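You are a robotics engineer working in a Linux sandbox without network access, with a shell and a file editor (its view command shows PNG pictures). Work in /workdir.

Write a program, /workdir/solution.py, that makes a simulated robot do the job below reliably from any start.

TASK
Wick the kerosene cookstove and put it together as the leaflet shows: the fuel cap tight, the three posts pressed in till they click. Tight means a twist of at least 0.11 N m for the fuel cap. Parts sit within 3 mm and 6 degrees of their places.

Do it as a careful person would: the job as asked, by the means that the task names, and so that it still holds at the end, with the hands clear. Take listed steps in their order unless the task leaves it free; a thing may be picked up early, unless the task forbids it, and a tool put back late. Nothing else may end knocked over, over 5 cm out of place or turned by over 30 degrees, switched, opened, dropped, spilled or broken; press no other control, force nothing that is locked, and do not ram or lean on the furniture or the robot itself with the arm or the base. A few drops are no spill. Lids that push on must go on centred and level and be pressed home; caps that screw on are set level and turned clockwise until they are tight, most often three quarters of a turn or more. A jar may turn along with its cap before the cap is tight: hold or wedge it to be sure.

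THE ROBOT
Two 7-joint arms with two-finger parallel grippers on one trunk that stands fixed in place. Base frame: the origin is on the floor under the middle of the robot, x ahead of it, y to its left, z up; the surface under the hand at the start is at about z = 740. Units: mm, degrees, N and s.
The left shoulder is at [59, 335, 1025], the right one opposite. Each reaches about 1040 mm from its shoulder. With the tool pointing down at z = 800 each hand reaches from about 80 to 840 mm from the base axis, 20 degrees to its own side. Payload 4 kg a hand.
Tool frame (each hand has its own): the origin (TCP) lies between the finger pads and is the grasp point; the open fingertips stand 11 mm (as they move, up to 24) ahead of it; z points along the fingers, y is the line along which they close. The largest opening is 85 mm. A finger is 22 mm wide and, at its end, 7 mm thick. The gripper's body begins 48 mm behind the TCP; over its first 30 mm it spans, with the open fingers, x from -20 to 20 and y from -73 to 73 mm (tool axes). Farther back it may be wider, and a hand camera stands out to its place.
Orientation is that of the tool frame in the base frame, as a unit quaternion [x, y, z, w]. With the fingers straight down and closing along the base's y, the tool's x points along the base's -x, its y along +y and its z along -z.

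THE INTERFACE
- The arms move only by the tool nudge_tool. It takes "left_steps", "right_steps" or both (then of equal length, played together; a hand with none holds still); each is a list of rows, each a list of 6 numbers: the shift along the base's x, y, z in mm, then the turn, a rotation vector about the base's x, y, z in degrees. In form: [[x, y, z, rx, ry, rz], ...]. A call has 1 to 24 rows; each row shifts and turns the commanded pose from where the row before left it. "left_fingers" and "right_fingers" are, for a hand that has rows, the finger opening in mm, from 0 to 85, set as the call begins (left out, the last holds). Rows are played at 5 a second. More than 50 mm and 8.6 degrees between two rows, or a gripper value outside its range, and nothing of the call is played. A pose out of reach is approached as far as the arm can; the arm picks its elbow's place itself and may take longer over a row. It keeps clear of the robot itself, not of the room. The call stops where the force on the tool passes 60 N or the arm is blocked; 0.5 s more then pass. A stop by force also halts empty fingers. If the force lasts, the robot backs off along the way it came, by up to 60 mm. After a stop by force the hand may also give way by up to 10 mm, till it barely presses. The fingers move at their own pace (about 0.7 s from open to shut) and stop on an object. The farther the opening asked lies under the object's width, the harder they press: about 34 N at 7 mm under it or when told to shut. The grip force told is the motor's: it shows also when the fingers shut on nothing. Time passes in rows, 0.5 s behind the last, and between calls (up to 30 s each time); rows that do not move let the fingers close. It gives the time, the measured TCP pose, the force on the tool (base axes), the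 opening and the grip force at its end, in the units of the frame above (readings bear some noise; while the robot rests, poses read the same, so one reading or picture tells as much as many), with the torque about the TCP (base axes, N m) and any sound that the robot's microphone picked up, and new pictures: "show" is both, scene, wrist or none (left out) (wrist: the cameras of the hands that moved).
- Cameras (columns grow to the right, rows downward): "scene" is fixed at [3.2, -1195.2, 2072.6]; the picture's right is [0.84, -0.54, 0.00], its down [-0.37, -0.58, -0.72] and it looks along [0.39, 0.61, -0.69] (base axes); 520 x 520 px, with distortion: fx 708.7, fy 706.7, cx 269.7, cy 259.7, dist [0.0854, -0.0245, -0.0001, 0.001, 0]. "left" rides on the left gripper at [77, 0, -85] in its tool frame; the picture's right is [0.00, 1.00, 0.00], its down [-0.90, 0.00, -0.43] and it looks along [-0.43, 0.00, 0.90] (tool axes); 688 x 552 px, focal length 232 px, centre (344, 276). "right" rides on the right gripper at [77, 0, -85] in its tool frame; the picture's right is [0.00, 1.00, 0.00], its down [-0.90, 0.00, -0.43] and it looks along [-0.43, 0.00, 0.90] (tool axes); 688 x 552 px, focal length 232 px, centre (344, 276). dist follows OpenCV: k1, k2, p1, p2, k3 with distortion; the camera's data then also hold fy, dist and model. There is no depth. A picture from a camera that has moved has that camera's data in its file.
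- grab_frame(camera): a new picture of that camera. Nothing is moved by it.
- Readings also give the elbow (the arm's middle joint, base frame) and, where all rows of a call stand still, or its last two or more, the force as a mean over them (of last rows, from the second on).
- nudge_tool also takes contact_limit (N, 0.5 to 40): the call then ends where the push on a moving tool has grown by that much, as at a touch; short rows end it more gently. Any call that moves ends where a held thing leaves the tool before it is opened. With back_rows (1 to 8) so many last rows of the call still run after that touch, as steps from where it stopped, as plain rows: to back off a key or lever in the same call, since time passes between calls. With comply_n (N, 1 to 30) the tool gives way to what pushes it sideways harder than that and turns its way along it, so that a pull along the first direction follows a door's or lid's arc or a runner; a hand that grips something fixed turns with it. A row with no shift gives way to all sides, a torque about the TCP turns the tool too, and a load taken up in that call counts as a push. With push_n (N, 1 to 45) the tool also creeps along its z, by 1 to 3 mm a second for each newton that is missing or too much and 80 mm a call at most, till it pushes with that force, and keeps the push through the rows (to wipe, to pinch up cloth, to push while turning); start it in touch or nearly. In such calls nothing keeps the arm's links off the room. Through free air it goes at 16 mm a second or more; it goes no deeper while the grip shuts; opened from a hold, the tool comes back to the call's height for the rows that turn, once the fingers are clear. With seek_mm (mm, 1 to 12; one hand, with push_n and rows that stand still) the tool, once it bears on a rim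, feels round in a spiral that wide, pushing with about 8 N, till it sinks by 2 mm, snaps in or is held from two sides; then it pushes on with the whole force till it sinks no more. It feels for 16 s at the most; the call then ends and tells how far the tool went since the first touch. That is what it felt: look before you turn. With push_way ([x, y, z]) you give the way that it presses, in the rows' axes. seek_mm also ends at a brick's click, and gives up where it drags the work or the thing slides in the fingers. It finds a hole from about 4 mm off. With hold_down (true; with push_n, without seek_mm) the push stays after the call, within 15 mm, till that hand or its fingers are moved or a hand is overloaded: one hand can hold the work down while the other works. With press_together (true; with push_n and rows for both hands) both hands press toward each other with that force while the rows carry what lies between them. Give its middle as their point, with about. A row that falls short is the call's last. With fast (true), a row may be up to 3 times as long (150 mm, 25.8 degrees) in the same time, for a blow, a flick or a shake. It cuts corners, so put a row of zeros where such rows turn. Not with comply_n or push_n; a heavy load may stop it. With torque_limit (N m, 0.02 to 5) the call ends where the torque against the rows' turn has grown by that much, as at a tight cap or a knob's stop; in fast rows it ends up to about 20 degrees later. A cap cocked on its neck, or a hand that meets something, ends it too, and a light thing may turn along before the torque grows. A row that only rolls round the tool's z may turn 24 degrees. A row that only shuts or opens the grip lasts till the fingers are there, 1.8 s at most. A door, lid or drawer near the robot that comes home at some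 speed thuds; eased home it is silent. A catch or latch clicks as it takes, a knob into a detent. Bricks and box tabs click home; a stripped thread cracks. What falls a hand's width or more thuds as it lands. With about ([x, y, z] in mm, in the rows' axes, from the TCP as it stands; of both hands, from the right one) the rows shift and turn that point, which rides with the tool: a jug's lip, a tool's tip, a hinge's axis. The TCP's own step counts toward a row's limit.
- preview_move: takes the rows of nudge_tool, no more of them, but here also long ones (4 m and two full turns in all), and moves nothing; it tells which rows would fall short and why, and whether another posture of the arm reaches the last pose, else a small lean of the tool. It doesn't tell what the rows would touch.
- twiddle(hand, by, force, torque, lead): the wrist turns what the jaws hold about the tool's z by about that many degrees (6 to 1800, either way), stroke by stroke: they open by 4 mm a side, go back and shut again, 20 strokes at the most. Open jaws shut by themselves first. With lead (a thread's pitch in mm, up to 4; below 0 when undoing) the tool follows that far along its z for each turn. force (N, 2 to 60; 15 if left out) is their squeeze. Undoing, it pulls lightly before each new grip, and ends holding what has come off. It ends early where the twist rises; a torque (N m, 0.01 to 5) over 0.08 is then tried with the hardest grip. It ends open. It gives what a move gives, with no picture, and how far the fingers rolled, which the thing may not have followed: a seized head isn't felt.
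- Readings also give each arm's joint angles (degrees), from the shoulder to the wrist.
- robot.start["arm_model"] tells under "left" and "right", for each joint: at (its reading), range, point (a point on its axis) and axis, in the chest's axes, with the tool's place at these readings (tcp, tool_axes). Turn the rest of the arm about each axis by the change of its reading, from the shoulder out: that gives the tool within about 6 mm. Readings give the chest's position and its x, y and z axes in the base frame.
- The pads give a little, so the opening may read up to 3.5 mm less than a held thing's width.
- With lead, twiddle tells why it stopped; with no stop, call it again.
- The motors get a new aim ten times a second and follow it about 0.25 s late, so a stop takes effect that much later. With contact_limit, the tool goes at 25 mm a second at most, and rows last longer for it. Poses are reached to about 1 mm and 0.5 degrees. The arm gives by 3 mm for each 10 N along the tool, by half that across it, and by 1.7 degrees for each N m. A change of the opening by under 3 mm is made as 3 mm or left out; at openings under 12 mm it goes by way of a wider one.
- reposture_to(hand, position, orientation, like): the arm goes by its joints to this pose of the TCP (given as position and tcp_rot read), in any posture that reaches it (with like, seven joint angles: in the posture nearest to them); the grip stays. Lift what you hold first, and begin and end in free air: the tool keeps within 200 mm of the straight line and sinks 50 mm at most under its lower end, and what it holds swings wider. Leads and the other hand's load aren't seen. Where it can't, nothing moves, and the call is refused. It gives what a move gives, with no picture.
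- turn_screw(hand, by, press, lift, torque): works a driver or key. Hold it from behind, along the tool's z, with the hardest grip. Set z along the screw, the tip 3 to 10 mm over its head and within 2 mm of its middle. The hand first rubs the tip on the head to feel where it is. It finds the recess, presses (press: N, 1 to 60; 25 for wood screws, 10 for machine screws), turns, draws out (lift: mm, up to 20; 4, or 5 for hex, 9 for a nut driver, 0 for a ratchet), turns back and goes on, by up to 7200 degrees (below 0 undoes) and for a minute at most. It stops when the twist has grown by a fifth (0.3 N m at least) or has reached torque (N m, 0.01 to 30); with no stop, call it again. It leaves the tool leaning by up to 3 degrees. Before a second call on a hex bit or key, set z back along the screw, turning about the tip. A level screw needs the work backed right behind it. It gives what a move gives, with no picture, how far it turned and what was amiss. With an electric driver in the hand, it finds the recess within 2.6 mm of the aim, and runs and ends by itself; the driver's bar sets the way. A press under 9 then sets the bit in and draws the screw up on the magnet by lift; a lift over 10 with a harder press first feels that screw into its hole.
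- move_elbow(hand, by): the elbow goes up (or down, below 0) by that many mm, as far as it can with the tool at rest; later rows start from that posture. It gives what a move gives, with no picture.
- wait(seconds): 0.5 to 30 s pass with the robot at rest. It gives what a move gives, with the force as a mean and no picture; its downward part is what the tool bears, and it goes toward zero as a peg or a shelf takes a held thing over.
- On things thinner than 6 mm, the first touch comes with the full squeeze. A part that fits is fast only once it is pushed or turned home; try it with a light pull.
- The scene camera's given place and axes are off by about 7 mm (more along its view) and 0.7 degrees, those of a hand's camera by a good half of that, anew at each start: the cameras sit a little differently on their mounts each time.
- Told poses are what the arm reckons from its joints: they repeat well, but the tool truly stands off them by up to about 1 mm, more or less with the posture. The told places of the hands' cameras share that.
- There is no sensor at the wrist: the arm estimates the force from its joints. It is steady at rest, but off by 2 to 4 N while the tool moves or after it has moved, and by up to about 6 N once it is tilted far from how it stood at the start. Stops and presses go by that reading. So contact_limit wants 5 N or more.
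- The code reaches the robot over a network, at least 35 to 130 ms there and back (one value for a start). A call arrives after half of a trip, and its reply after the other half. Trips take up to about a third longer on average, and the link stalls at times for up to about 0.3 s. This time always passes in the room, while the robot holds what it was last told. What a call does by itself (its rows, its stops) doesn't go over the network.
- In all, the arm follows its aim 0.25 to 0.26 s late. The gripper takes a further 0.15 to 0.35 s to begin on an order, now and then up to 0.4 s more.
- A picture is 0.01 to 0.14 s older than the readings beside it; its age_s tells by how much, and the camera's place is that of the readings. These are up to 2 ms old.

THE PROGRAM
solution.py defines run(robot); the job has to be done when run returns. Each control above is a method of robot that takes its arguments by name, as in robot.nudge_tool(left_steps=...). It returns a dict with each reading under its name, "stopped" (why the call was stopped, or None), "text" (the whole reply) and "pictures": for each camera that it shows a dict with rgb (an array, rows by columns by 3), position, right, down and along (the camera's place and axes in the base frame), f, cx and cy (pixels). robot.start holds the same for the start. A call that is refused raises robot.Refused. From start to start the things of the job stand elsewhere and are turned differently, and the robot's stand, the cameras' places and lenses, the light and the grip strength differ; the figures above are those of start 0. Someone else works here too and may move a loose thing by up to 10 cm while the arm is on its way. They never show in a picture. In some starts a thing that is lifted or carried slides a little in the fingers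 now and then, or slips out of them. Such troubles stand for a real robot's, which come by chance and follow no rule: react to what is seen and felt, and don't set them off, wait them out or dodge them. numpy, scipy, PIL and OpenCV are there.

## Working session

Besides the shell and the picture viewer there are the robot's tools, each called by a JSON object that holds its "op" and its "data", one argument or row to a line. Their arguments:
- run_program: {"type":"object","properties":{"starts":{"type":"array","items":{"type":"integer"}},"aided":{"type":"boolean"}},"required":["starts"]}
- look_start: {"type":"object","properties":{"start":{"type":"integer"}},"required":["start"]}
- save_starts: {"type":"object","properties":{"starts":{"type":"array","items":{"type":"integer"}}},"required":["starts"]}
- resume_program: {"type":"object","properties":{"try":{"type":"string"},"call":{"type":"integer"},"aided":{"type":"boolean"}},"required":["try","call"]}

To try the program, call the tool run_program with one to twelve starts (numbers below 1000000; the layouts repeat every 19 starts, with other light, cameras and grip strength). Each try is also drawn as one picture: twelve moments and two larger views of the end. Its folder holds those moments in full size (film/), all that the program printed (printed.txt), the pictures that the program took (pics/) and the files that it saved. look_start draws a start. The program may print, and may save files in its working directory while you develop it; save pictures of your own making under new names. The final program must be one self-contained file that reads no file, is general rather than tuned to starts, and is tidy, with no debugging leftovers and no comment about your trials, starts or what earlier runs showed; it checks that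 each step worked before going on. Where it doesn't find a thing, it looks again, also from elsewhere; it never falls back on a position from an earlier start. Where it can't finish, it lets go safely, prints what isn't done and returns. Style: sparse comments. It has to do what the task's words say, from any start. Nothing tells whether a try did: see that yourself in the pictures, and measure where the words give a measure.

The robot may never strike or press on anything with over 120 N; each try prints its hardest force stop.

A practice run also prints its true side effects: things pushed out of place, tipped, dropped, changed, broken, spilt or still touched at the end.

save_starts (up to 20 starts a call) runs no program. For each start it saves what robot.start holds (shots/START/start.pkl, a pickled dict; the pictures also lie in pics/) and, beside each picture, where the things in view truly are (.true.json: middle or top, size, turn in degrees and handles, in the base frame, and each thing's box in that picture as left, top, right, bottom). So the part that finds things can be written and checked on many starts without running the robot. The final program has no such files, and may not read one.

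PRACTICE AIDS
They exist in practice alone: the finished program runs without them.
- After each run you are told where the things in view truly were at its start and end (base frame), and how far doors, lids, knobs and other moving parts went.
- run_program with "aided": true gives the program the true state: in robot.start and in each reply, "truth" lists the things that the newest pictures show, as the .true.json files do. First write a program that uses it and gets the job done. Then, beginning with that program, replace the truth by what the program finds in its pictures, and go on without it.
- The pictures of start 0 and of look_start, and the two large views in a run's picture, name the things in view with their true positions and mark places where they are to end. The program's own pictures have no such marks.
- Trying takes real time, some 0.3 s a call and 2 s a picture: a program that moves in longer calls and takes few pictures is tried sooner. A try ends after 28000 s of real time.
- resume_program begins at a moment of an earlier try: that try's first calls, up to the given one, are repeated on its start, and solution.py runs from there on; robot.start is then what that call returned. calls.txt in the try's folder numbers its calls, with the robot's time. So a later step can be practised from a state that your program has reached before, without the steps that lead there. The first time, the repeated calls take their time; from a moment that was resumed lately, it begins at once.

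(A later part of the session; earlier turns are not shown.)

```bash
cd /workdir && ls && cat build.sh && wc -l src/*.py && cat x_wdrop2.py && ls runs | tail -5
```

```text
build.sh
c9.pkl
c9l.pkl
c9r.pkl
calls.sh
dr.py
ed.py
fit0.py
fit1.py
geo.py
kin.py
lg.sh
lib0.py
lib1.py
m.py
mont.py
mounts.pkl
o0.txt
o1.txt
off.py
p2.py
p3.py
pics
prof.py
runs
shots
solution.py
src
src_v3
src_v4
src_v5
start0
t1.py
t10.py
t11.py
t12.py
t13.py
t14.py
t15.py
t16.py
t2.py
t20.py
t21.py
t22.py
t23.py
t24.py
t25.py
t26.py
t27.py
t3.py
t4.py
t5.py
t6.py
t7.py
t8.py
t9.py
tr.py
tw.py
v
vw.py
x_cap.py
x_drop.py
x_hdr.py
x_press.py
x_survey.py
x_unw.py
x_wdrop.py
x_wdrop2.py
#!/bin/bash
# build.sh [extra dev files]; no args = final (dev(...) lines stripped)
cd /workdir
if [ $# -eq 0 ]; then cat src/[a-y]_*.py | sed '/^\s*dev(/d' > solution.py; else (cat src/[a-y]_*.py | sed 's/^    except Exception as reason:/    except (Trouble, Hopeless) as reason:/'; cat src/z_dev.py $(for f in "$@"; do [ -f $f ] && echo $f; done)) > solution.py; fi
python -c "import ast;ast.parse(open('solution.py').read())" && wc -l solution.py
  280 src/a_geom.py
  200 src/b_view.py
  204 src/c_find.py
  206 src/d_arm.py
  189 src/e_bench.py
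  158 src/f_plan.py
  463 src/g_job.py
   17 src/h_run.py
   40 src/z_dev.py
 1757 total


_LEFT = [None]; _RNG = []; _ARMED = [False]
_pick, _play = Job.pick, Arm.play
def _droppick(self, thing, move):
    _pick(self, thing, move)
    if not _RNG: _RNG.append(np.random.default_rng(int(abs(move.arm.pose.p.sum()) * 10)))
    _LEFT[0] = int(_RNG[0].integers(5, 13)) if _ARMED[0] else None; _ARMED[0] = False
def _dropplay(self, rows, fingers=None, **options):
    if self.load and _LEFT[0] is not None:
        if len(rows) > _LEFT[0] or options:
            k = 0 if options else _LEFT[0]; _LEFT[0] = None
            if k: _play(self, rows[:k], fingers)
            dev('DROP', self.load.shape.name, (self.pose(self.load.pose.p) - _JOB[0].bench.stove.pose.p).round())
            _play(self, rows[k:k + 3] if not options else [np.zeros(6)], self.load.grasp.width + 10)
            return _play(self, [np.zeros(6)], 0)
        _LEFT[0] -= len(rows)
    return _play(self, rows, fingers, **options)
Job.pick, Arm.play = _droppick, _dropplay
def run(robot):
    job = Job(robot); job.survey()
    for k, seat in enumerate(STEPS[1:9]):
        _ARMED[0] = k in (1, 3, 5, 6, 7)
        try: job.do(seat); print('done', k)
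        except Hopeless as e: print('HOPELESS', k, e); break
    job.let_go(); job.park(*job.arms)
026_start82
027_start0
027_start10
027_start4
027_start9
```

```bash
cd /workdir && cat src/a_geom.py src/b_view.py
```

```text
"""Wicks and assembles the kerosene cookstove in the leaflet's order. Units: mm, degrees, N."""
from collections import namedtuple
from contextlib import suppress
from functools import lru_cache
from itertools import groupby

import cv2
import numpy as np
from scipy.ndimage import gaussian_filter1d
from scipy.spatial import cKDTree
from scipy.spatial.transform import Rotation

X, Y, UP = np.eye(3)
SIDES = ("left", "right")


class Trouble(Exception):
    """A step did not come off."""


class Slipped(Trouble):
    """A part has left the fingers."""

    def __init__(self, message, shape, place):
        super().__init__(message)
        self.shape, self.place = shape, place


class Hopeless(Exception):
    """Trying again would not help."""


# ---------------------------------------------------------------- geometry

def norm(v):
    return np.sqrt(np.square(v).sum(-1))


def cross(a, b):
    return np.array([a[1] * b[2] - a[2] * b[1], a[2] * b[0] - a[0] * b[2], a[0] * b[1] - a[1] * b[0]])


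def unit(v):
    v = np.asarray(v, float)
    return v / (norm(v)[..., None] + 1e-12)


def turn(degrees):
    return cv2.Rodrigues(np.radians(np.asarray(degrees, float)))[0]


def rotvec(R):
    return np.degrees(Rotation.from_matrix(R).as_rotvec())


def polar(radius, degrees, z=0.0):
    a = np.radians(degrees)
    return np.stack(np.broadcast_arrays(radius * np.cos(a), radius * np.sin(a), z), -1)


def bearing(v):
    return np.degrees(np.arctan2(v[1], v[0]))


def angle(a, b):
    return np.degrees(np.arccos(np.clip(unit(a) @ unit(b), -1, 1)))


def grid(low, high, cell):
    return np.stack(np.meshgrid(*(np.arange(a, b + 1e-6, cell) for a, b in zip(low, high)), indexing="ij"), -1)


def tool_axes(heading, tilt):
    """Fingers down, leaning by tilt toward heading, with the camera on the upper side."""
    return turn(UP * heading) @ turn(-Y * tilt) @ np.diag([1.0, -1.0, -1.0])


class Pose:
    def __init__(self, p=(0, 0, 0), R=np.eye(3)):
        self.p, self.R = np.array(p, float), R

    def __call__(self, points):
        return np.asarray(points, float) @ self.R.T + self.p

    def __matmul__(self, other):
        return Pose(self(other.p), self.R @ other.R)

    def __add__(self, shift):
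        return Pose(self.p + shift, self.R)

    def __sub__(self, shift):
        return Pose(self.p - shift, self.R)

    @property
    def inv(self):
        return Pose(-self.p @ self.R, self.R.T)

    @property
    def axis(self):
        return self.R[:, 2]

    @property
    def tilt(self):
        return angle(self.axis, UP)

    def turned(self, rotation, about):
        Q = turn(rotation)
        return Pose(about + Q @ (self.p - about), Q @ self.R)

    def toward(self, other, share):
        Q = turn(share * rotvec(other.R @ self.R.T))
        return Pose(self.p + share * (other.p - self.p), Q @ self.R)


def spin(degrees):
    return Pose(R=turn(UP * degrees))


def along(foot, axis):
    """A pose with its origin at foot and its z along axis."""
    hinge = cross(UP, axis)
    return Pose(foot, turn(angle(axis, UP) * (unit(hinge) if norm(hinge) > 1e-6 else X)))


# ---------------------------------------------------------------- the hand

def tip_reach(opening):
    """How far the fingertips stand ahead of the TCP."""
    return np.sqrt(57.15 ** 2 - (opening / 2 - 4.9) ** 2) - 33.1


def hand_boxes(opening):
    """The hand as boxes (x0, x1, y0, y1, z0, z1) in the tool frame, fingers first."""
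    g, tip = opening / 2, tip_reach(opening)
    finger = [(-11, 11, g, g + 7.5, tip - 38, tip), (-7.5, 7.5, g, g + 13.5, tip - 44, tip - 6.5),
              (-14, 14, g + 1, g + 15, tip - 44, tip - 37)]
    levels = np.linspace(tip - 42, -66 - 0.5 * g, 4)
    inner, outer = np.array([0.85, 0.5, 0.15]) * g, np.linspace(g + 30, 63 + 0.22 * g, 4)
    for k in range(3):
        half = 16 + 2 * k
        finger.append((-half, half, inner[k], max(outer[k:k + 2]), levels[k + 1], levels[k]))
    boxes = [b for x0, x1, y0, y1, z0, z1 in finger
             for b in ((x0, x1, y0, y1, z0, z1), (x0, x1, -y1, -y0, z0, z1))]
    return np.array(boxes + [(-16, 16, -30, 30, -100, -50), (-20, 20, -68, 68, -98, -64),
                             (-58, 40, -40, 40, -145, -82), (40, 104, -20, 20, -128, -76),
                             (-46, 84, -50, 50, -168, -138), (-47, 47, -47, 47, -350, -145)], float)


def box_corners(box):
    return np.stack(np.meshgrid(box[:2], box[2:4], box[4:]), -1).reshape(-1, 3)


@lru_cache
def hand_points(opening):
    return np.concatenate([box_corners(box) for box in hand_boxes(opening)])


# ---------------------------------------------------------------- the parts

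def circle(radius, z, centre=(0, 0, 0)):
    a = np.linspace(0, 360, int(np.clip(radius * 1.6, 14, 64)), endpoint=False)
    return polar(radius, a, z) + centre, polar(1, a + 90)


def line(a, b, spacing=4.0):
    a, b = np.array(a, float), np.array(b, float)
    n = int(np.clip(norm(b - a) / spacing, 3, 16))
    return a + np.outer((np.arange(n) + 0.5) / n, b - a), np.tile(unit(b - a), (n, 1))


def joined(edges):
    return tuple(np.concatenate(column) for column in zip(*edges))


class Shape:
    """A body turned about z from a profile of (radius, z) corners, plus any other edges and bulk."""

    def __init__(self, name, profile, rims=None, edges=(), bulk=()):
        self.name = name
        profile = np.array(profile, float)
        self.faces = list(zip(profile[:-1], profile[1:]))
        self.edges = joined([circle(r, z) for r, z in (profile if rims is None else rims) if r] + list(edges))
        skin = list(bulk)
        for a, b in self.faces:
            for r, z in np.linspace(a, b, int(norm(b - a) / 5) + 2):
                skin.append(polar(r, np.linspace(0, 360, int(r * 1.2) + 4, endpoint=False), z))
        self.skin = np.concatenate(skin)
        self.radius, self.height = profile[:, 0].max(), self.skin[:, 2].max()
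        self.middle = UP * self.height / 2

    def outline(self, eye):
        """Points and tangents of the edges that show from eye, all in the shape's own frame."""
        edges = [self.edges]
        for (r0, z0), (r1, z1) in self.faces:
            if r0 == r1 and z1 - z0 > 9 and norm(eye[:2]) > 1.15 * r0:
                half = np.degrees(np.arccos(r0 / norm(eye[:2])))
                edges += [line(polar(r0, a, z0), polar(r0, a, z1)) for a in bearing(eye) + np.array([half, -half])]
        points, tangents = joined(edges)
        seen = ~self.hides(points, eye)
        return points[seen], tangents[seen]

    def hides(self, points, eye):
        d = eye - points
        near = 1.0 / norm(d)
        hidden = np.zeros(len(points), bool)
        (x, y, z), (dx, dy, dz) = points.T, d.T
        with np.errstate(all="ignore"):
            for (r0, z0), (r1, z1) in self.faces:
                if z0 == z1:
                    t = (z0 - z) / dz
                    r = np.hypot(x + t * dx, y + t * dy)
                    hidden |= (t > near) & (t < 1) & (r > min(r0, r1)) & (r < max(r0, r1))
                    continue
                k = (r1 - r0) / (z1 - z0)
                r = r0 + k * (z - z0)
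                a = dx * dx + dy * dy - (k * dz) ** 2
                b = x * dx + y * dy - r * k * dz
                root = np.sqrt(b * b - a * (x * x + y * y - r * r))
                for t in ((-b - root) / a, (-b + root) / a):
                    hidden |= (t > near) & (t < 1) & (np.abs(z + t * dz - (z0 + z1) / 2) < abs(z1 - z0) / 2)
        return hidden


TABLE_Z, BOARD_Z = 740.0, 752.0
# The stove's frame: its origin lies on the board under the burner, the filler neck toward -x.
TUBES = polar(36, np.arange(8) * 45, 95)
SOCKETS = polar(83, np.arange(3) * 120, 78.3)
NECK = np.array([-90, 0, 85.0])
TANK_TOP, PLATE_TOP, POST_SHOULDER = 60.0, 90.0, 124.0
LUGS = (60, 180, 300)


def pegs(tops, radius):
    return [polar(radius, np.arange(0, 360, 30), -d) + top for top in tops for d in range(0, 20, 4)]


def lug_edges():
    corners = [(38, -3.5, 24), (96, -3.5, 24), (96, 3.5, 24), (38, 3.5, 24), (38, -3.5, 24)]
    return [line(*spin(a)([p, q]), 7) for a in LUGS for p, q in zip(corners, corners[1:])]


def lug_bulk():
    return [spin(a)(grid((38, -3.5, 3), (96, 3.5, 24), 3.5).reshape(-1, 3)) for a in LUGS]


STOVE = Shape("stove", [(112, 8), (112, 50), (104, 60), (43, 60), (43, 87), (62.2, 87), (62.2, 90.2), (56, 90.2),
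                        (53, 95), (50, 95), (48, 90), (26, 90), (21.1, 99.4), (0, 99.4)],
              rims=[(62.2, 90.2), (21.1, 99.4)],
              edges=[circle(r, 0, c) for c in SOCKETS for r in (5.9, 9.5)] + [circle(11.1, 0, NECK)],
              bulk=pegs(SOCKETS, 9.5) + pegs([NECK], 11) + pegs(TUBES, 6.5)
              + [polar(np.arange(60, 125, 4), -60, 74), *pegs([polar(122, -60, 88)], 10)])
CAP = Shape("fuel cap", [(0, 15), (11.5, 15), (11.5, 0), (14.7, 0), (14.7, 18), (0, 18)],
            rims=[(11.5, 0), (14.7, 0), (14.7, 18)])
WICK = Shape("wick", [(0, 0), (3, 0), (4, 2.5), (4, 55.5), (3, 58), (0, 58)], rims=[(3.4, 0.5), (3.4, 57.5)])
NARROW = Shape("narrow flame sleeve", [(26.3, 0), (26.3, 70)])
SPREADER = Shape("flame spreader", [(0, 0), (22, 0), (25, 7), (29.6, 7), (29.6, 9), (7, 9), (7, 25), (0, 25)],
                 rims=[(22, 0), (29.6, 8.6), (7, 25)])
WIDE = Shape("wide flame sleeve", [(44.5, 0), (44.5, 82)])
CASING = Shape("burner casing", [(56.4, 0), (56.4, 94.3)])
POST = Shape("stove post", [(0, 0), (3.3, 0), (4.5, 3), (4.5, 17), (6.5, 17), (6.5, 124), (3.5, 124), (3.5, 131),
                            (1.8, 136), (0, 136)], rims=[(3.5, 0.5), (6.5, 17), (6.5, 124), (2, 135.5)])
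DISC = [(65, 0), (98.5, 0), (98.5, 4), (65, 4), (65, 0)], [(65, 2.3), (98.5, 4)]
BARE_RING = Shape("pot ring without its lugs", *DISC)
RING = Shape("pot ring", *DISC, lug_edges() + [circle(4.8, 4, c) for c in SOCKETS * (1, 1, 0)], lug_bulk())
REVERSIBLE = (WICK, NARROW, WIDE, CASING)
HOLDERS = {WICK: Shape("wick holder", [(14, 0), (14, 23), (5.5, 23)]),
           POST: Shape("post holder", [(14, 0), (14, 16), (6, 16)])}
BOARD_HALF, BOARD_AHEAD = np.array([160, 400.0]), 5.0
BOARD_CORNERS = np.c_[BOARD_HALF * [(1, 1), (-1, 1), (-1, -1), (1, -1), (1, 1)], np.zeros(5)]
# The board's bulk takes in the leaflet that leans behind it and the walls beside and behind it.
BOARD = Shape("board", [(1, 0)], edges=[line(a, b) for a, b in zip(BOARD_CORNERS, BOARD_CORNERS[1:])], rims=[],
              bulk=[np.linspace(a, b, 260) for a, b in zip(BOARD_CORNERS, BOARD_CORNERS[1:])]
              + [np.linspace((164, y, -12), (290, y, 260), 30) for y in np.linspace(-212, 212, 44)]
              + [grid(low, high, 25).reshape(-1, 3) for low, high in (((-600, 605, 0), (365, 605, 750)),
                                                                      ((365, -700, 0), (365, 605, 500)))])
STANDS = {WICK: Shape("wick in its holder", [(14, 0), (14, 23), (4, 23), (4, 56), (0, 58)],
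                      rims=[(14, 0), (14, 23), (3.6, 57.5)]),
          POST: Shape("post in its holder",
                      [(14, 0), (14, 16), (6.5, 16), (6.5, 124), (3.5, 124), (3.5, 133), (0, 136)],
                      rims=[(14, 0), (14, 16), (6.5, 124), (3, 134)])}


# ---------------------------------------------------------------- pictures

def recent(method):
    """A property that is kept for the few objects that were asked last."""
    return property(lru_cache(5)(method))


class View:
    """One picture. A hand camera's view has the tool's pose, and a mount that calibration corrects."""

    def __init__(self, picture, arm=None):
        self.rgb, self.arm = picture["rgb"], arm
        self.focal = np.array([picture["f"], picture.get("fy", picture["f"])])
        self.centre = np.array([picture["cx"], picture["cy"]])
        self.dist = picture.get("dist")
        self.told = Pose(picture["position"], np.c_[picture["right"], picture["down"], picture["along"]])
        self.tool, self.opening = (arm.pose, arm.opening) if arm else (None, None)
        self.screens = []

    @property
    def camera(self):
        return self.tool @ self.arm.mount if self.arm else self.told

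    def pixels(self, q):
        """Where points given in the camera's frame show."""
        xy = q[..., :2] / np.maximum(q[..., 2:], 1.0)
        if self.dist is not None:
            r2 = np.minimum((xy ** 2).sum(-1, keepdims=True), 1.0)
            xy = xy * (1 + self.dist[0] * r2 + self.dist[1] * r2 ** 2)
        return xy * self.focal + self.centre

    def project(self, points):
        return self.pixels(self.camera.inv(points))

    def shows(self, point):
        """Whether the point is in plain sight, from not too far aside."""
        return sample(self.free, self.project(point[None]))[0] > 0.5 and angle(self.camera.p - point, UP) < 45

    @recent
    def image(self):
        return cv2.GaussianBlur(self.rgb.astype(np.float32), (0, 0), 0.6)

    @recent
    def tones(self):
        """Log red and log blue over green, and log brightness."""
        red, green, blue = np.log(cv2.GaussianBlur(self.rgb.astype(np.float32), (0, 0), 0.9) + 6).transpose(2, 0, 1)
        return np.dstack([red - green, blue - green, (red + green + blue) / 3])

    @recent
    def marks(self):
        """How red each pixel is, and how much paler than its surroundings, from 0 to 1."""
        red, blue, light = self.tones.transpose(2, 0, 1)
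        pale = cv2.morphologyEx(light.copy(), cv2.MORPH_TOPHAT, np.ones((15, 15), np.uint8))
        return np.clip(np.dstack([(red + 0.7 * np.minimum(blue, 0) - 0.35) / 0.35, (pale - 0.15) / 0.35]), 0, 1)

    @recent
    def free(self):
        """1 where the own gripper is not in the way."""
        mask = np.ones(self.rgb.shape[:2], np.uint8)
        mask[:2] = mask[-2:] = mask[:, :2] = mask[:, -2:] = 0
        if self.arm:
            for box in hand_boxes(self.opening)[:14]:
                corners = self.pixels(self.arm.mount.inv(box_corners(box)))
                cv2.fillConvexPoly(mask, cv2.convexHull(np.rint(corners).astype(np.int32)), 0)
        return cv2.erode(mask, np.ones((3, 3), np.uint8)).astype(np.float32)


def sample(image, uv):
    """The image at any array of pixel places; 0 outside it."""
    flat = np.clip(uv, -9, 2000).reshape(-1, 2).astype(np.float32)
    rows = -(-max(len(flat), 1) // 1024)
    places = np.resize(flat, (rows, 1024, 2)) if len(flat) else np.zeros((1, 1, 2), np.float32)
    values = cv2.remap(image, places, None, cv2.INTER_LINEAR)
    return values.reshape((-1,) + image.shape[2:])[:len(flat)].reshape(uv.shape[:-1] + image.shape[2:])


# ---------------------------------------------------------------- fitting shapes to edges

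Match = namedtuple("Match", "points normals found weights")


class Fit(namedtuple("Fit", "pose support count")):
    @property
    def evidence(self):
        """Edges found count for the pose, edges missed against it."""
        return (self.support - 0.3) * self.count


def match_edges(view, shape, seen, reach):
    """Looks for the picture's edge across each point of the shape's outline; seen is its pose to the camera."""
    points, tangents = shape.outline(seen.inv.p)
    q = seen(points)
    uv = view.pixels(q)
    keep = (q[:, 2] > 20) & (sample(view.free, uv) > 0.99)
    for other, pose in view.screens:
        if other is not shape:
            to_other = pose.inv @ view.camera
            keep &= ~other.hides(to_other(q), to_other.p)
    points, uv = points[keep], uv[keep]
    run = unit(view.pixels(seen(points + 0.5 * tangents[keep])) - uv)
    normals = run[:, ::-1] * (1, -1)
    steps = np.arange(-np.ceil(2 * reach) - 6, np.ceil(2 * reach) + 7) / 2
    spots = uv[:, None] + normals[:, None] * steps[:, None]
    strip = sum(sample(view.image, spots + k * run[:, None]) for k in (-1, 0, 1)) / 3
    # Smoothing merges the two sides of a thin rim into one edge.
    slope = gaussian_filter1d(norm(strip[:, 2:] - strip[:, :-2]), 1.5, axis=1, mode="nearest")[:, 4:-4]
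    level = gaussian_filter1d(strip.mean(-1), 2, axis=1)[:, 6:-6] + 25
    before, at, after = slope[:, :-2], slope[:, 1:-1], slope[:, 2:]
    contrast = np.clip((at - 1.8) / level / 0.085, 0, None)
    strength = np.where((at >= before) & (at > after), contrast / np.sqrt(1 + contrast ** 2), 0)
    strength *= sample(view.free, spots[:, 6:-6]) > 0.5
    steps = steps[6:-6]
    best = np.arange(len(uv)), np.argmax(strength * np.exp(-0.5 * (steps / reach) ** 2), 1)
    bend = np.minimum(before[best] - 2 * at[best] + after[best], -1e-6)
    offset = steps[best[1]] + np.clip(0.25 * (before[best] - after[best]) / bend, -0.25, 0.25)
    return Match(points, normals, uv + normals * offset[:, None], strength[best])


def misses(view, match, seen):
    return ((view.pixels(seen(match.points)) - match.found) * match.normals).sum(1)


def solve(layout, spreads, reaches):
    """Finds the parameters for which the (view, shape, pose to camera) terms of layout lie on edges."""
    spreads = np.array(spreads, float)
    x = np.zeros(len(spreads))
    for reach in reaches:
        matches = [match_edges(*term, reach) for term in layout(x)]
        weights = np.concatenate([m.weights for m in matches])

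        def residuals(at):
            return np.concatenate([misses(view, m, seen) for (view, _, seen), m in zip(layout(at), matches)])

        r = residuals(x)
        J = np.stack([(residuals(x + 0.05 * e) - r) / 0.05 for e in np.eye(len(x))], 1)
        step = np.zeros(len(x))
        for scale in (0.7 * reach, 0.4 * reach, 0.3 * reach):
            w = weights / (1 + ((r + J @ step) / scale) ** 2) ** 2 / max(1.0, 0.4 * reach) ** 2
            step = -np.linalg.solve(J.T @ (J * w[:, None]) + np.diag(spreads ** -2), J.T @ (w * r) + x / spreads ** 2)
        x = x + step
    return x


def support(shape, pose, views):
    """The share of the visible outline that lies on edges, and how many of its points are visible."""
    hits = []
    for view in views:
        seen = view.camera.inv @ pose
        match = match_edges(view, shape, seen, 1.5)
        hits.append(match.weights * np.exp(-0.5 * (misses(view, match, seen) / 0.8) ** 2))
    hits = np.concatenate(hits)
    return hits.sum() / (len(hits) + 5), len(hits)


def fit(shape, pose, views, spreads, reaches=(6, 4, 3, 2, 1.5), axes=np.eye(3), about=None):
    """Refines a pose; spreads are the shifts along and the turns about the axes that it may take."""
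    spreads = np.array(spreads, float)
    loose = spreads > 0
    about = pose(shape.middle) if about is None else about
    cameras = [view.camera.inv for view in views]

    def posed(x):
        change = np.zeros(6)
        change[loose] = x
        return pose.turned(axes @ change[3:], about) + axes @ change[:3]

    def layout(x):
        now = posed(x)
        return [(view, shape, camera @ now) for view, camera in zip(views, cameras)]

    best = posed(solve(layout, spreads[loose], reaches))
    return Fit(best, *support(shape, best, views))


def best_fit(shape, poses, views, *arguments, **options):
    return max((fit(shape, pose, views, *arguments, **options) for pose in poses), key=lambda found: found.evidence)


def calibrate(arm, stove, views):
    """Corrects the camera's mount from several views of the stove. Gives the stove's pose."""
    shifts = grid((-12, -12, 0), (12, 12, 0), 6).reshape(-1, 3)
    seems = [best_fit(STOVE, [stove + s for s in shifts], [view], (6, 6, 6, 0, 0, 0), (4, 3, 2, 1.5)).pose.p - stove.p
             for view in views]
    effects = [np.c_[-view.camera.R, X, Y] for view in views]
    rough = np.linalg.lstsq(np.concatenate(effects), np.concatenate(seems), rcond=None)[0]

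    def unpack(x):
        return (arm.mount @ Pose(rough[:3] + x[:3], turn(x[3:6])),
                stove @ spin(x[8]) + (*(rough[3:] + x[6:8]), 0))

    def layout(x):
        mount, place = unpack(x)
        return [(view, STOVE, ((view.tool + shift) @ mount).inv @ place)
                for view, shift in zip(views, x[9:].reshape(-1, 3))]

    spreads = [5] * 3 + [0.5] * 3 + [5] * 3 + [0.15] * 3 * len(views)
    arm.mount, stove = unpack(solve(layout, spreads, (3, 2.5, 2, 1.5, 1.5)))
    return stove
```

```bash
cd /workdir && cat src/c_find.py src/d_arm.py
```

```text
# ---------------------------------------------------------------- finding things

def spot_stove(views):
    """The tank's rough middle: a ring of deep green round something that is not green."""
    cell = 5
    places = grid((250, -550, BOARD_Z + TANK_TOP), (1050, 550, BOARD_Z + TANK_TOP), cell)[:, :, 0]
    radius = norm(grid((-160, -160), (160, 160), cell))
    zones = [((radius > a) & (radius < b)).astype(np.float32) for a, b in ((72, 106), (-1, 45), (135, 160))]
    score = 0
    for view in views:
        uv = view.project(places)
        seen, tones = sample(view.free, uv), sample(view.tones, uv)
        green = -tones[..., 0] - 2 * np.maximum(tones[..., 1] - 0.05, 0)
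        if seen.any():
            green = np.clip((green - np.median(green[seen > 0.5]) - 0.12) / 0.2, 0, 1) * seen
            ring, middle, around = (cv2.filter2D(green, -1, zone / zone.sum()) for zone in zones)
            score = score + (ring - 0.5 * middle - around) / len(views)
    best = np.unravel_index(np.argmax(score), score.shape)
    return places[best] - UP * TANK_TOP, score[best]


def fit_stove(middle, views):
    """The stove's pose near middle, turned whichever way fits best."""
    tries = [Pose(middle) @ spin(yaw) for yaw in range(0, 360, 15)]
    return best_fit(STOVE, tries, views, (9, 9, 6, 0, 0, 9), (7, 5, 3, 2, 1.5))


# The tilts at which a part may come to rest, and the points at which its colour leaves a mark.
RESTS = {CAP: (0, 30, 90, 150, 180), WICK: (0, 90), NARROW: (0, 16, 90), SPREADER: (0, 25, 145), WIDE: (0, 12, 90),
         CASING: (0, 10, 90), POST: (0, 90, 80, 100), RING: (0, 180), STANDS[WICK]: (0,), STANDS[POST]: (0,)}
MARKS = {CAP: (0, polar(10, np.arange(0, 360, 45), 9)), WICK: (1, np.outer(np.arange(5, 56, 7), UP)),
         STANDS[WICK]: (1, np.outer(np.arange(33, 56, 5), UP))}


class EdgeMap:
    """The edges and marks of several views laid on level planes; they agree on the plane where they truly lie."""
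    CELL, RISE = 2.5, 5.0

    def __init__(self, views, low, high, top=BOARD_Z + POST.height):
        self.views, self.places = views, grid((*low, 0), (*high, 0), self.CELL)[:, :, 0].astype(np.float32)
        heights = np.arange(TABLE_Z, top + self.RISE, self.RISE)
        self.levels = np.zeros((len(heights), 5, *self.places.shape[:2]), np.float32)
        for view in views:
            for layers, z in zip(self.levels, heights):
                layers += self.laid(view, z)
        for layers in self.levels:
            layers[:4] = [cv2.GaussianBlur(layer / (layers[4] + 0.02), (0, 0), 0.7) for layer in layers[:4]]

    def laid(self, view, z):
        """Weighted layers: the cosine and sine of twice the edges' angle by their strength, the marks, and 1."""
        to_camera, size = view.camera.inv, self.places.shape[1::-1]
        plane = np.c_[to_camera.R[:, 1::-1] * self.CELL, to_camera(self.places[0, 0] + UP * z)]
        warp = np.vstack([plane[:2] * view.focal[:, None] + np.outer(view.centre, plane[2]), plane[2]])
        tones, marks, free = (cv2.warpPerspective(image, warp, size, flags=cv2.WARP_INVERSE_MAP | cv2.INTER_LINEAR)
                              for image in (view.tones, view.marks, view.free))
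        gx, gy = (cv2.Sobel(tones, -1, *order, ksize=1) for order in ((0, 1), (1, 0)))
        xx, yy, xy = (cv2.transform(a * b, np.ones((1, 3))) for a, b in ((gx, gx), (gy, gy), (gx, gy)))
        ray = self.places + np.float32(UP * z - view.camera.p)
        steep = ray[..., 2] ** 2 / np.einsum("ijk,ijk->ij", ray, ray)
        weight = cv2.erode(free, None) * steep ** 2 * (ray @ np.float32(view.camera.axis) > 0)
        energy = xx + yy + 0.02
        return weight * np.array([(xx - yy) / energy, 2 * xy / energy, *marks.transpose(2, 0, 1), np.ones_like(xx)])

    def gather(self, points, mixes):
        """For each cell, the sum over the points shifted there of the layers, mixed as each point asks."""
        total = np.zeros(self.places.shape[:2], np.float32)
        rows, columns = total.shape
        cells = np.rint((points - UP * TABLE_Z) / (self.CELL, self.CELL, self.RISE)).astype(int)
        for (i, j, k), mix in zip(cells, mixes.tolist()):
            source = np.s_[max(i, 0):rows + min(i, 0), max(j, 0):columns + min(j, 0)]
            target = np.s_[max(-i, 0):rows - max(i, 0), max(-j, 0):columns - max(j, 0)]
            for share, layer in zip(mix, self.levels[np.clip(k, 0, len(self.levels) - 1)]):
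                if share:
                    total[target] += share * layer[source]
        return total

    def score(self, shape, rest):
        """How well the shape fits at each cell; rest is its pose over the origin."""
        points, tangents = shape.outline(rest.inv(UP * 5000))
        every = np.linspace(0, len(points) - 1, min(len(points), 70)).astype(int)
        tx, ty, _ = (tangents[every] @ rest.R.T).T
        score = self.gather(rest(points[every]), np.c_[ty * ty - tx * tx, -2 * tx * ty] / (tx @ tx + ty @ ty + 4))
        if shape in MARKS:
            layer, points = MARKS[shape]
            mixes = np.tile(np.eye(4)[2 + layer] / len(points), (len(points), 1))
            score = (score + self.gather(rest(points), mixes)) / 2
        return score

    def peaks(self, shape, rests, allowed, count):
        """For each of the likeliest places of the shape, its likeliest poses there."""
        scores = np.array([np.float16(self.score(shape, rest)) for rest in rests])
        best = np.where(allowed, scores.max(0), -1)
        for _ in range(count):
            if best.max() <= 0:
                return
            near = norm(self.places - self.places[np.unravel_index(np.argmax(best), best.shape)]) < 16
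            local, places = scores[:, near], self.places[near]
            good = [k for k in np.argsort(-local.max(1)) if local[k].max() > 0.6 * local.max()]
            good.sort(key=lambda k: abs(rests[k].axis[2]) < 0.999)
            yield [rests[k] + places[np.argmax(local[k])] for k in good[:12]]
            best[near] = -1

    def likeliest(self, shape, rests, allowed, count):
        """Each of many rests at its best place; of these, the best that differ from each other."""
        rated, chosen = [], []
        for rest in rests:
            score = np.where(allowed, self.score(shape, rest), -1)
            cell = np.unravel_index(np.argmax(score), score.shape)
            rated.append((score[cell], rest + self.places[cell]))
        for _, pose in sorted(rated, key=lambda pair: -pair[0]):
            alike = (norm(pose(shape.middle) - other(shape.middle)) < 15 for other in chosen)
            if len(chosen) < count and sum(alike) < 3:
                chosen.append(pose)
        return chosen


def on_floor(shape, R):
    """The pose in which the shape, turned by R, touches z = 0 with its middle over the origin."""
    return Pose(-(R @ shape.middle) * (1, 1, 0) - UP * (shape.skin @ R[2]).min(), R)


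def resting(shape, floors):
    """The poses in which the shape may rest."""
    turns = []
    for tilt in RESTS[shape]:
        if tilt % 180:
            step = 8 if shape in HOLDERS else 15 if tilt == 90 else 40
            turns += [turn(polar(tilt, a)) for a in range(0, 180 if tilt == 90 and shape in REVERSIBLE else 360, step)]
        else:
            turns += [turn(X * tilt) @ turn(UP * a) for a in range(0, 120 if shape is RING else 1, 10)]
    return [on_floor(shape, R) + UP * floor
            for R in turns for floor in (floors if abs(R[2, 2]) % 1 < 1e-6 or R[2, 2] < 0 else floors[:1])]


def perching(shape, top):
    """The poses in which the shape may lie on other things or lean against them."""
    step, steepest = (7, 63) if shape is BARE_RING else (15, 90 if shape in REVERSIBLE else 180)
    rests = [on_floor(shape, turn(polar(tilt, a))) for tilt in range(0, steepest + 1, step)
             for a in np.linspace(0, 360, 1 + int(350 / step * np.sin(np.radians(tilt))), endpoint=False)]
    return [rest + UP * z for rest in rests for z in np.arange(BOARD_Z, top, 10)]


def is_level(pose):
    """Whether a part stands on end or lies flat."""
    return abs(pose.axis[2]) > 0.99999 or abs(pose.axis[2]) < 1e-6


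def fit_leaning(shape, pose, views, reaches=(4, 3, 2, 1.5, 1.5)):
    hinge = unit(cross(UP, pose.axis + 1e-6 * X))
    axes = np.c_[hinge, cross(pose.axis, hinge), pose.axis]
    return fit(shape, pose, views, (5, 3, 4, 8, 8, 6 * (shape is RING)), reaches, axes)


def refit(shape, pose, views):
    """Refines a resting pose: a level one stays level and keeps its height."""
    if not is_level(pose):
        return fit_leaning(shape, pose, views)
    return fit(shape, pose, views, (5, 5, 0, 0, 0, 6 * (shape is RING or 45 < pose.tilt < 135)), (4, 3, 2, 1.5, 1.5))


def is_plugged(mouth, views):
    """Whether a rod hides the dark hole at mouth."""
    spots = np.vstack([mouth, mouth + polar(10, np.arange(0, 360, 45))])
    light = np.array([sample(view.tones, view.project(spots))[:, 2] for view in views])
    dev('hole', np.round(np.median(light[:, 1:], 1) - light[:, 0], 2), quiet=True)
    return np.mean(np.median(light[:, 1:], 1) - light[:, 0]) < 0.65


def is_filled(holder, pose, views):
    return is_plugged(pose(UP * holder.height), views)


def colour_fits(shape, pose, views):
    """Whether the shape's colour shows. A post is a mirror and has none of its own."""
    if shape is STANDS[POST]:
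        return is_filled(HOLDERS[POST], pose, views)
    if shape not in MARKS:
        return True
    layer, points = MARKS[shape]
    return np.mean([sample(view.marks, view.project(pose(points)))[:, layer].mean() for view in views]) > 0.3


def fit_shaken(shape, pose, view, spreads, axes, about):
    """Fits a part that may have sunk and tilted about the first two axes."""
    tilts = {(a * spreads[3], b * spreads[4], 0) for a in (-1, 0, 1) for b in (-1, 0, 1)}
    starts = [pose.turned(axes @ tilt, about) - UP * sunk for tilt in tilts for sunk in (0, 4)]
    fits = [fit(shape, start, [view], spreads, reaches, axes, about)
            for start in starts for reaches in ((3, 2.5, 2, 1.5), (12, 9, 6, 4, 3, 2, 1.5))]

    def merit(found):
        change = norm(found.pose(shape.middle) - pose(shape.middle)) + angle(found.pose.axis, pose.axis)
        return found.support - 0.02 * change

    return max(fits, key=merit)


def nearest(views, point, count=4):
    """The views that show the point from closest by."""
    def distance(view):
        return norm(view.camera.p - point) / max(sample(view.free, view.project(point[None]))[0], 0.01)

    return sorted(views, key=distance)[:count]


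# ---------------------------------------------------------------- the arms

SHOULDER = np.array([60, -330, 1025.0])
UPPER_ARM, FOREARM, WRIST_TO_TCP = 420.8, 314.3, 309.4
MIRROR = {"left": np.array([1, -1.0, 1]), "right": np.ones(3)}
DOWN = tool_axes(0, 0)

# What a hand holds, with its pose in the tool frame.
Load = namedtuple("Load", "shape pose grasp")


def riding_points(opening, load):
    return np.concatenate([hand_points(opening)] + ([load.pose(load.shape.skin[::5])] if load else []))


def raised(tool, points, ceiling):
    """The tool, lifted as far as needed for the points that ride with it to be over the ceiling."""
    return tool + UP * max(0, ceiling - tool(points)[:, 2].min())


def wrapped(degrees):
    return (degrees + 180) % 360 - 180


def joint_angles(side, tool):
    """The posture with the elbow at its highest, or None out of reach."""
    p, x, z = np.array([tool.p, tool.R[:, 0], tool.axis]) * MIRROR[side]
    wrist = p - WRIST_TO_TCP * z - SHOULDER
    span = norm(wrist)
    if not 270 < span < 722:
        return None
    aim = wrist / span
    cos = (UPPER_ARM ** 2 + span ** 2 - FOREARM ** 2) / (2 * UPPER_ARM * span)
    upper = aim * cos + unit(UP - aim * aim[2]) * np.sqrt(1 - cos ** 2)
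    fore = (wrist - UPPER_ARM * upper) / FOREARM
    hinge, knuckle = unit(cross(UP, aim)), unit(cross(fore, z))

    def between(a, b, axis):
        return np.degrees(np.arctan2(cross(a, b) @ axis, a @ b))

    return np.array([bearing(aim), between(UP, upper, hinge), 0, between(upper, fore, hinge),
                     -between(hinge, knuckle, fore), between(fore, z, knuckle), -between(cross(z, knuckle), x, z)])


def strain(side, tool):
    """0 for an easy posture, about 1 near a limit or a singularity, infinite beyond."""
    q = joint_angles(side, tool)
    if q is None:
        return np.inf
    shares = np.clip([(65 - q[3]) / 38, (q[3] - 115) / 22, (45 - q[5]) / 27, (q[5] - 95) / 17,
                      (abs(q[4]) - 60) / 70, (abs(q[6]) - 70) / 85], 0, None)
    return np.inf if shares.max() > 1 else float(shares @ shares)


class Rig:
    """The robot with its newest readings."""

    def __init__(self, robot):
        self.robot, self.reading, self.sounds = robot, dict(robot.start), ""
        self.arms = {side: Arm(self, side) for side in SIDES}

    def call(self, name, **arguments):
        try:
            reply = getattr(self.robot, name)(**arguments)
        except self.robot.Refused as refusal:
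            raise Trouble(f"a call was refused ({refusal})") from refusal
        self.reading.update(reply)
        self.sounds += str(reply.get("heard", ""))
        return reply


class Arm:
    def __init__(self, rig, side):
        self.rig, self.side, self.load = rig, side, None
        self.shoulder = SHOULDER * MIRROR[side]
        self.aim = self.pose
        self.mount = self.pose.inv @ View(rig.reading["pictures"][side]).told

    def read(self, name):
        return np.array(self.rig.reading[f"{self.side}_{name}"], float)

    @property
    def pose(self):
        return Pose(self.read("position"), Rotation.from_quat(self.read("tcp_rot")).as_matrix())

    @property
    def opening(self):
        return float(self.read("opening"))

    def heading_to(self, point):
        return bearing(point - self.shoulder)

    def view(self):
        return View(self.rig.call("grab_frame", camera=self.side)["pictures"][self.side], self)

    def play(self, rows, fingers=None, **options):
        """Tells whether the rows ran to their end, and keeps track of the commanded pose."""
        if fingers is not None:
            options[f"{self.side}_fingers"] = float(np.clip(fingers, 0, 85))
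        rows = np.array(rows, float)
        for chunk in np.split(rows, range(24, len(rows), 24)):
            stopped = self.rig.call("nudge_tool", **{f"{self.side}_steps": chunk.tolist()}, **options)["stopped"]
            for row in chunk:
                self.aim = Pose(self.aim.p + row[:3], turn(row[3:]) @ self.aim.R)
            dev('aim', (self.pose.p - self.aim.p).round(1), rotvec(self.pose.R @ self.aim.R.T).round(1), quiet=True)
            if stopped or "push_n" in options:
                self.aim = self.pose
            elif chunk.any() and self.at(self.aim, 2.5, 2):
                self.aim = self.aim.toward(self.pose, 0.35)
            if self.load and self.opening < max(1.0, self.load.grasp.width - 5):
                shape, self.load = self.load.shape, None
                raise Slipped(f"the {shape.name} slipped out of the hand", shape, self.pose.p)
            if stopped:
                return False
        return True

    def grip(self, opening):
        return self.play([np.zeros(6)], opening)

    def follow(self, *poses, stride=40, **options):
        """Moves in straight lines through the poses."""
        rows, last = [], self.aim
        for pose in poses:
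            step = np.r_[pose.p - last.p, rotvec(pose.R @ last.R.T)]
            count = int(max(norm(step[:3]) / stride, norm(step[3:]) / 7.5)) + 1
            rows += [step / count] * count
            last = pose
        return self.play(rows, **options)

    def at(self, pose, distance, degrees):
        return norm(self.pose.p - pose.p) < distance and norm(rotvec(pose.R @ self.pose.R.T)) < degrees

    def settle(self, pose):
        for _ in range(2):
            if not self.at(pose, 0.8, 0.4):
                self.follow(pose)

    def arc(self, goal):
        """Poses on the straight way to goal, rolling the way round that the last joint allows."""
        def split(tool):
            swing = rotvec(along(tool.p, -tool.axis).R)
            return swing, bearing(turn(-swing) @ tool.R[:, 0])

        start, sign = self.pose, MIRROR[self.side][1]
        (swing0, roll0), (swing1, roll1) = split(start), split(goal)
        near0 = self.heading_to(start.p) + sign * self.read("joint angles")[6]
        near1 = self.heading_to(goal.p) + sign * joint_angles(self.side, goal)[6]
        roll0, roll1 = near0 + wrapped(roll0 - near0), near1 + wrapped(roll1 - near1)
        count = int(max(norm(goal.p - start.p) / 38, np.hypot(norm(swing1 - swing0), roll1 - roll0) / 7)) + 1
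        return [Pose(start.p + s * (goal.p - start.p),
                     turn(swing0 + s * (swing1 - swing0)) @ turn(UP * (roll0 + s * (roll1 - roll0))) @ DOWN)
                for s in np.arange(1, count + 1) / count]

    def raise_elbow(self):
        q = joint_angles(self.side, self.pose)
        if q is not None and SHOULDER[2] + UPPER_ARM * np.cos(np.radians(q[1])) > self.read("elbow")[2] + 12:
            self.rig.call("move_elbow", hand=self.side, by=300)

    def aloft(self, tool, ceiling):
        """The pose, lifted over the ceiling and leaning outward as far as it takes to be in reach there."""
        hinge, riding = unit(cross(tool.p - self.shoulder, UP)), riding_points(self.opening, self.load)
        for lean in range(0, 61, 4):
            pose = raised(tool.turned(hinge * lean, tool.p), riding, ceiling)
            q = joint_angles(self.side, pose)
            if q is not None and q[3] > 27:
                return pose
        raise Trouble("a pose is out of reach")

    def glide(self, goal, ceiling, fingers=None):
        """Goes to goal without sinking under the ceiling. Tells whether it got there, in the planned posture."""
        self.follow(*(self.aloft(pose, ceiling) for pose in self.arc(goal)), fingers=fingers)
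        self.raise_elbow()
        if not self.at(goal, 8, 3):
            self.follow(goal)
        astray = np.abs(self.read("joint angles") - joint_angles(self.side, goal))[[3, 5, 6]].max() > 70
        return self.at(goal, 8, 3) and not astray

    @property
    def is_backward(self):
        """An arm that is turned back to front would run into its first joint's end."""
        q = self.read("joint angles")
        return abs(q[0]) > (70 if q[1] < 0 else 110)

    def unwind(self, ceiling):
        """Swings the elbow out and draws the hand in: raising the elbow there turns the first joint forward."""
        drop = self.read("elbow")[2] - SHOULDER[2] - 330
        if self.is_backward and drop > 10:
            self.rig.call("move_elbow", hand=self.side, by=-float(drop))
        home = self.aloft(Pose(self.shoulder + (210, 0, 100), DOWN), ceiling)
        if not self.glide(home, ceiling):
            with suppress(Trouble):
                self.rig.call("reposture_to", hand=self.side, position=home.p.tolist(),
                              orientation=Rotation.from_matrix(home.R).as_quat().tolist(),
                              like=joint_angles(self.side, home).tolist())
            self.aim = self.pose

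    def fly(self, goal, ceiling, fingers=None):
        """Goes to the pose over goal."""
        goal = self.aloft(goal, ceiling)
        if self.is_backward or not self.glide(goal, ceiling, fingers):
            self.unwind(ceiling)
            self.glide(goal, ceiling, fingers)
        if not self.at(goal, 8, 3):
            raise Trouble(f"the {self.side} arm did not get where it should")
```

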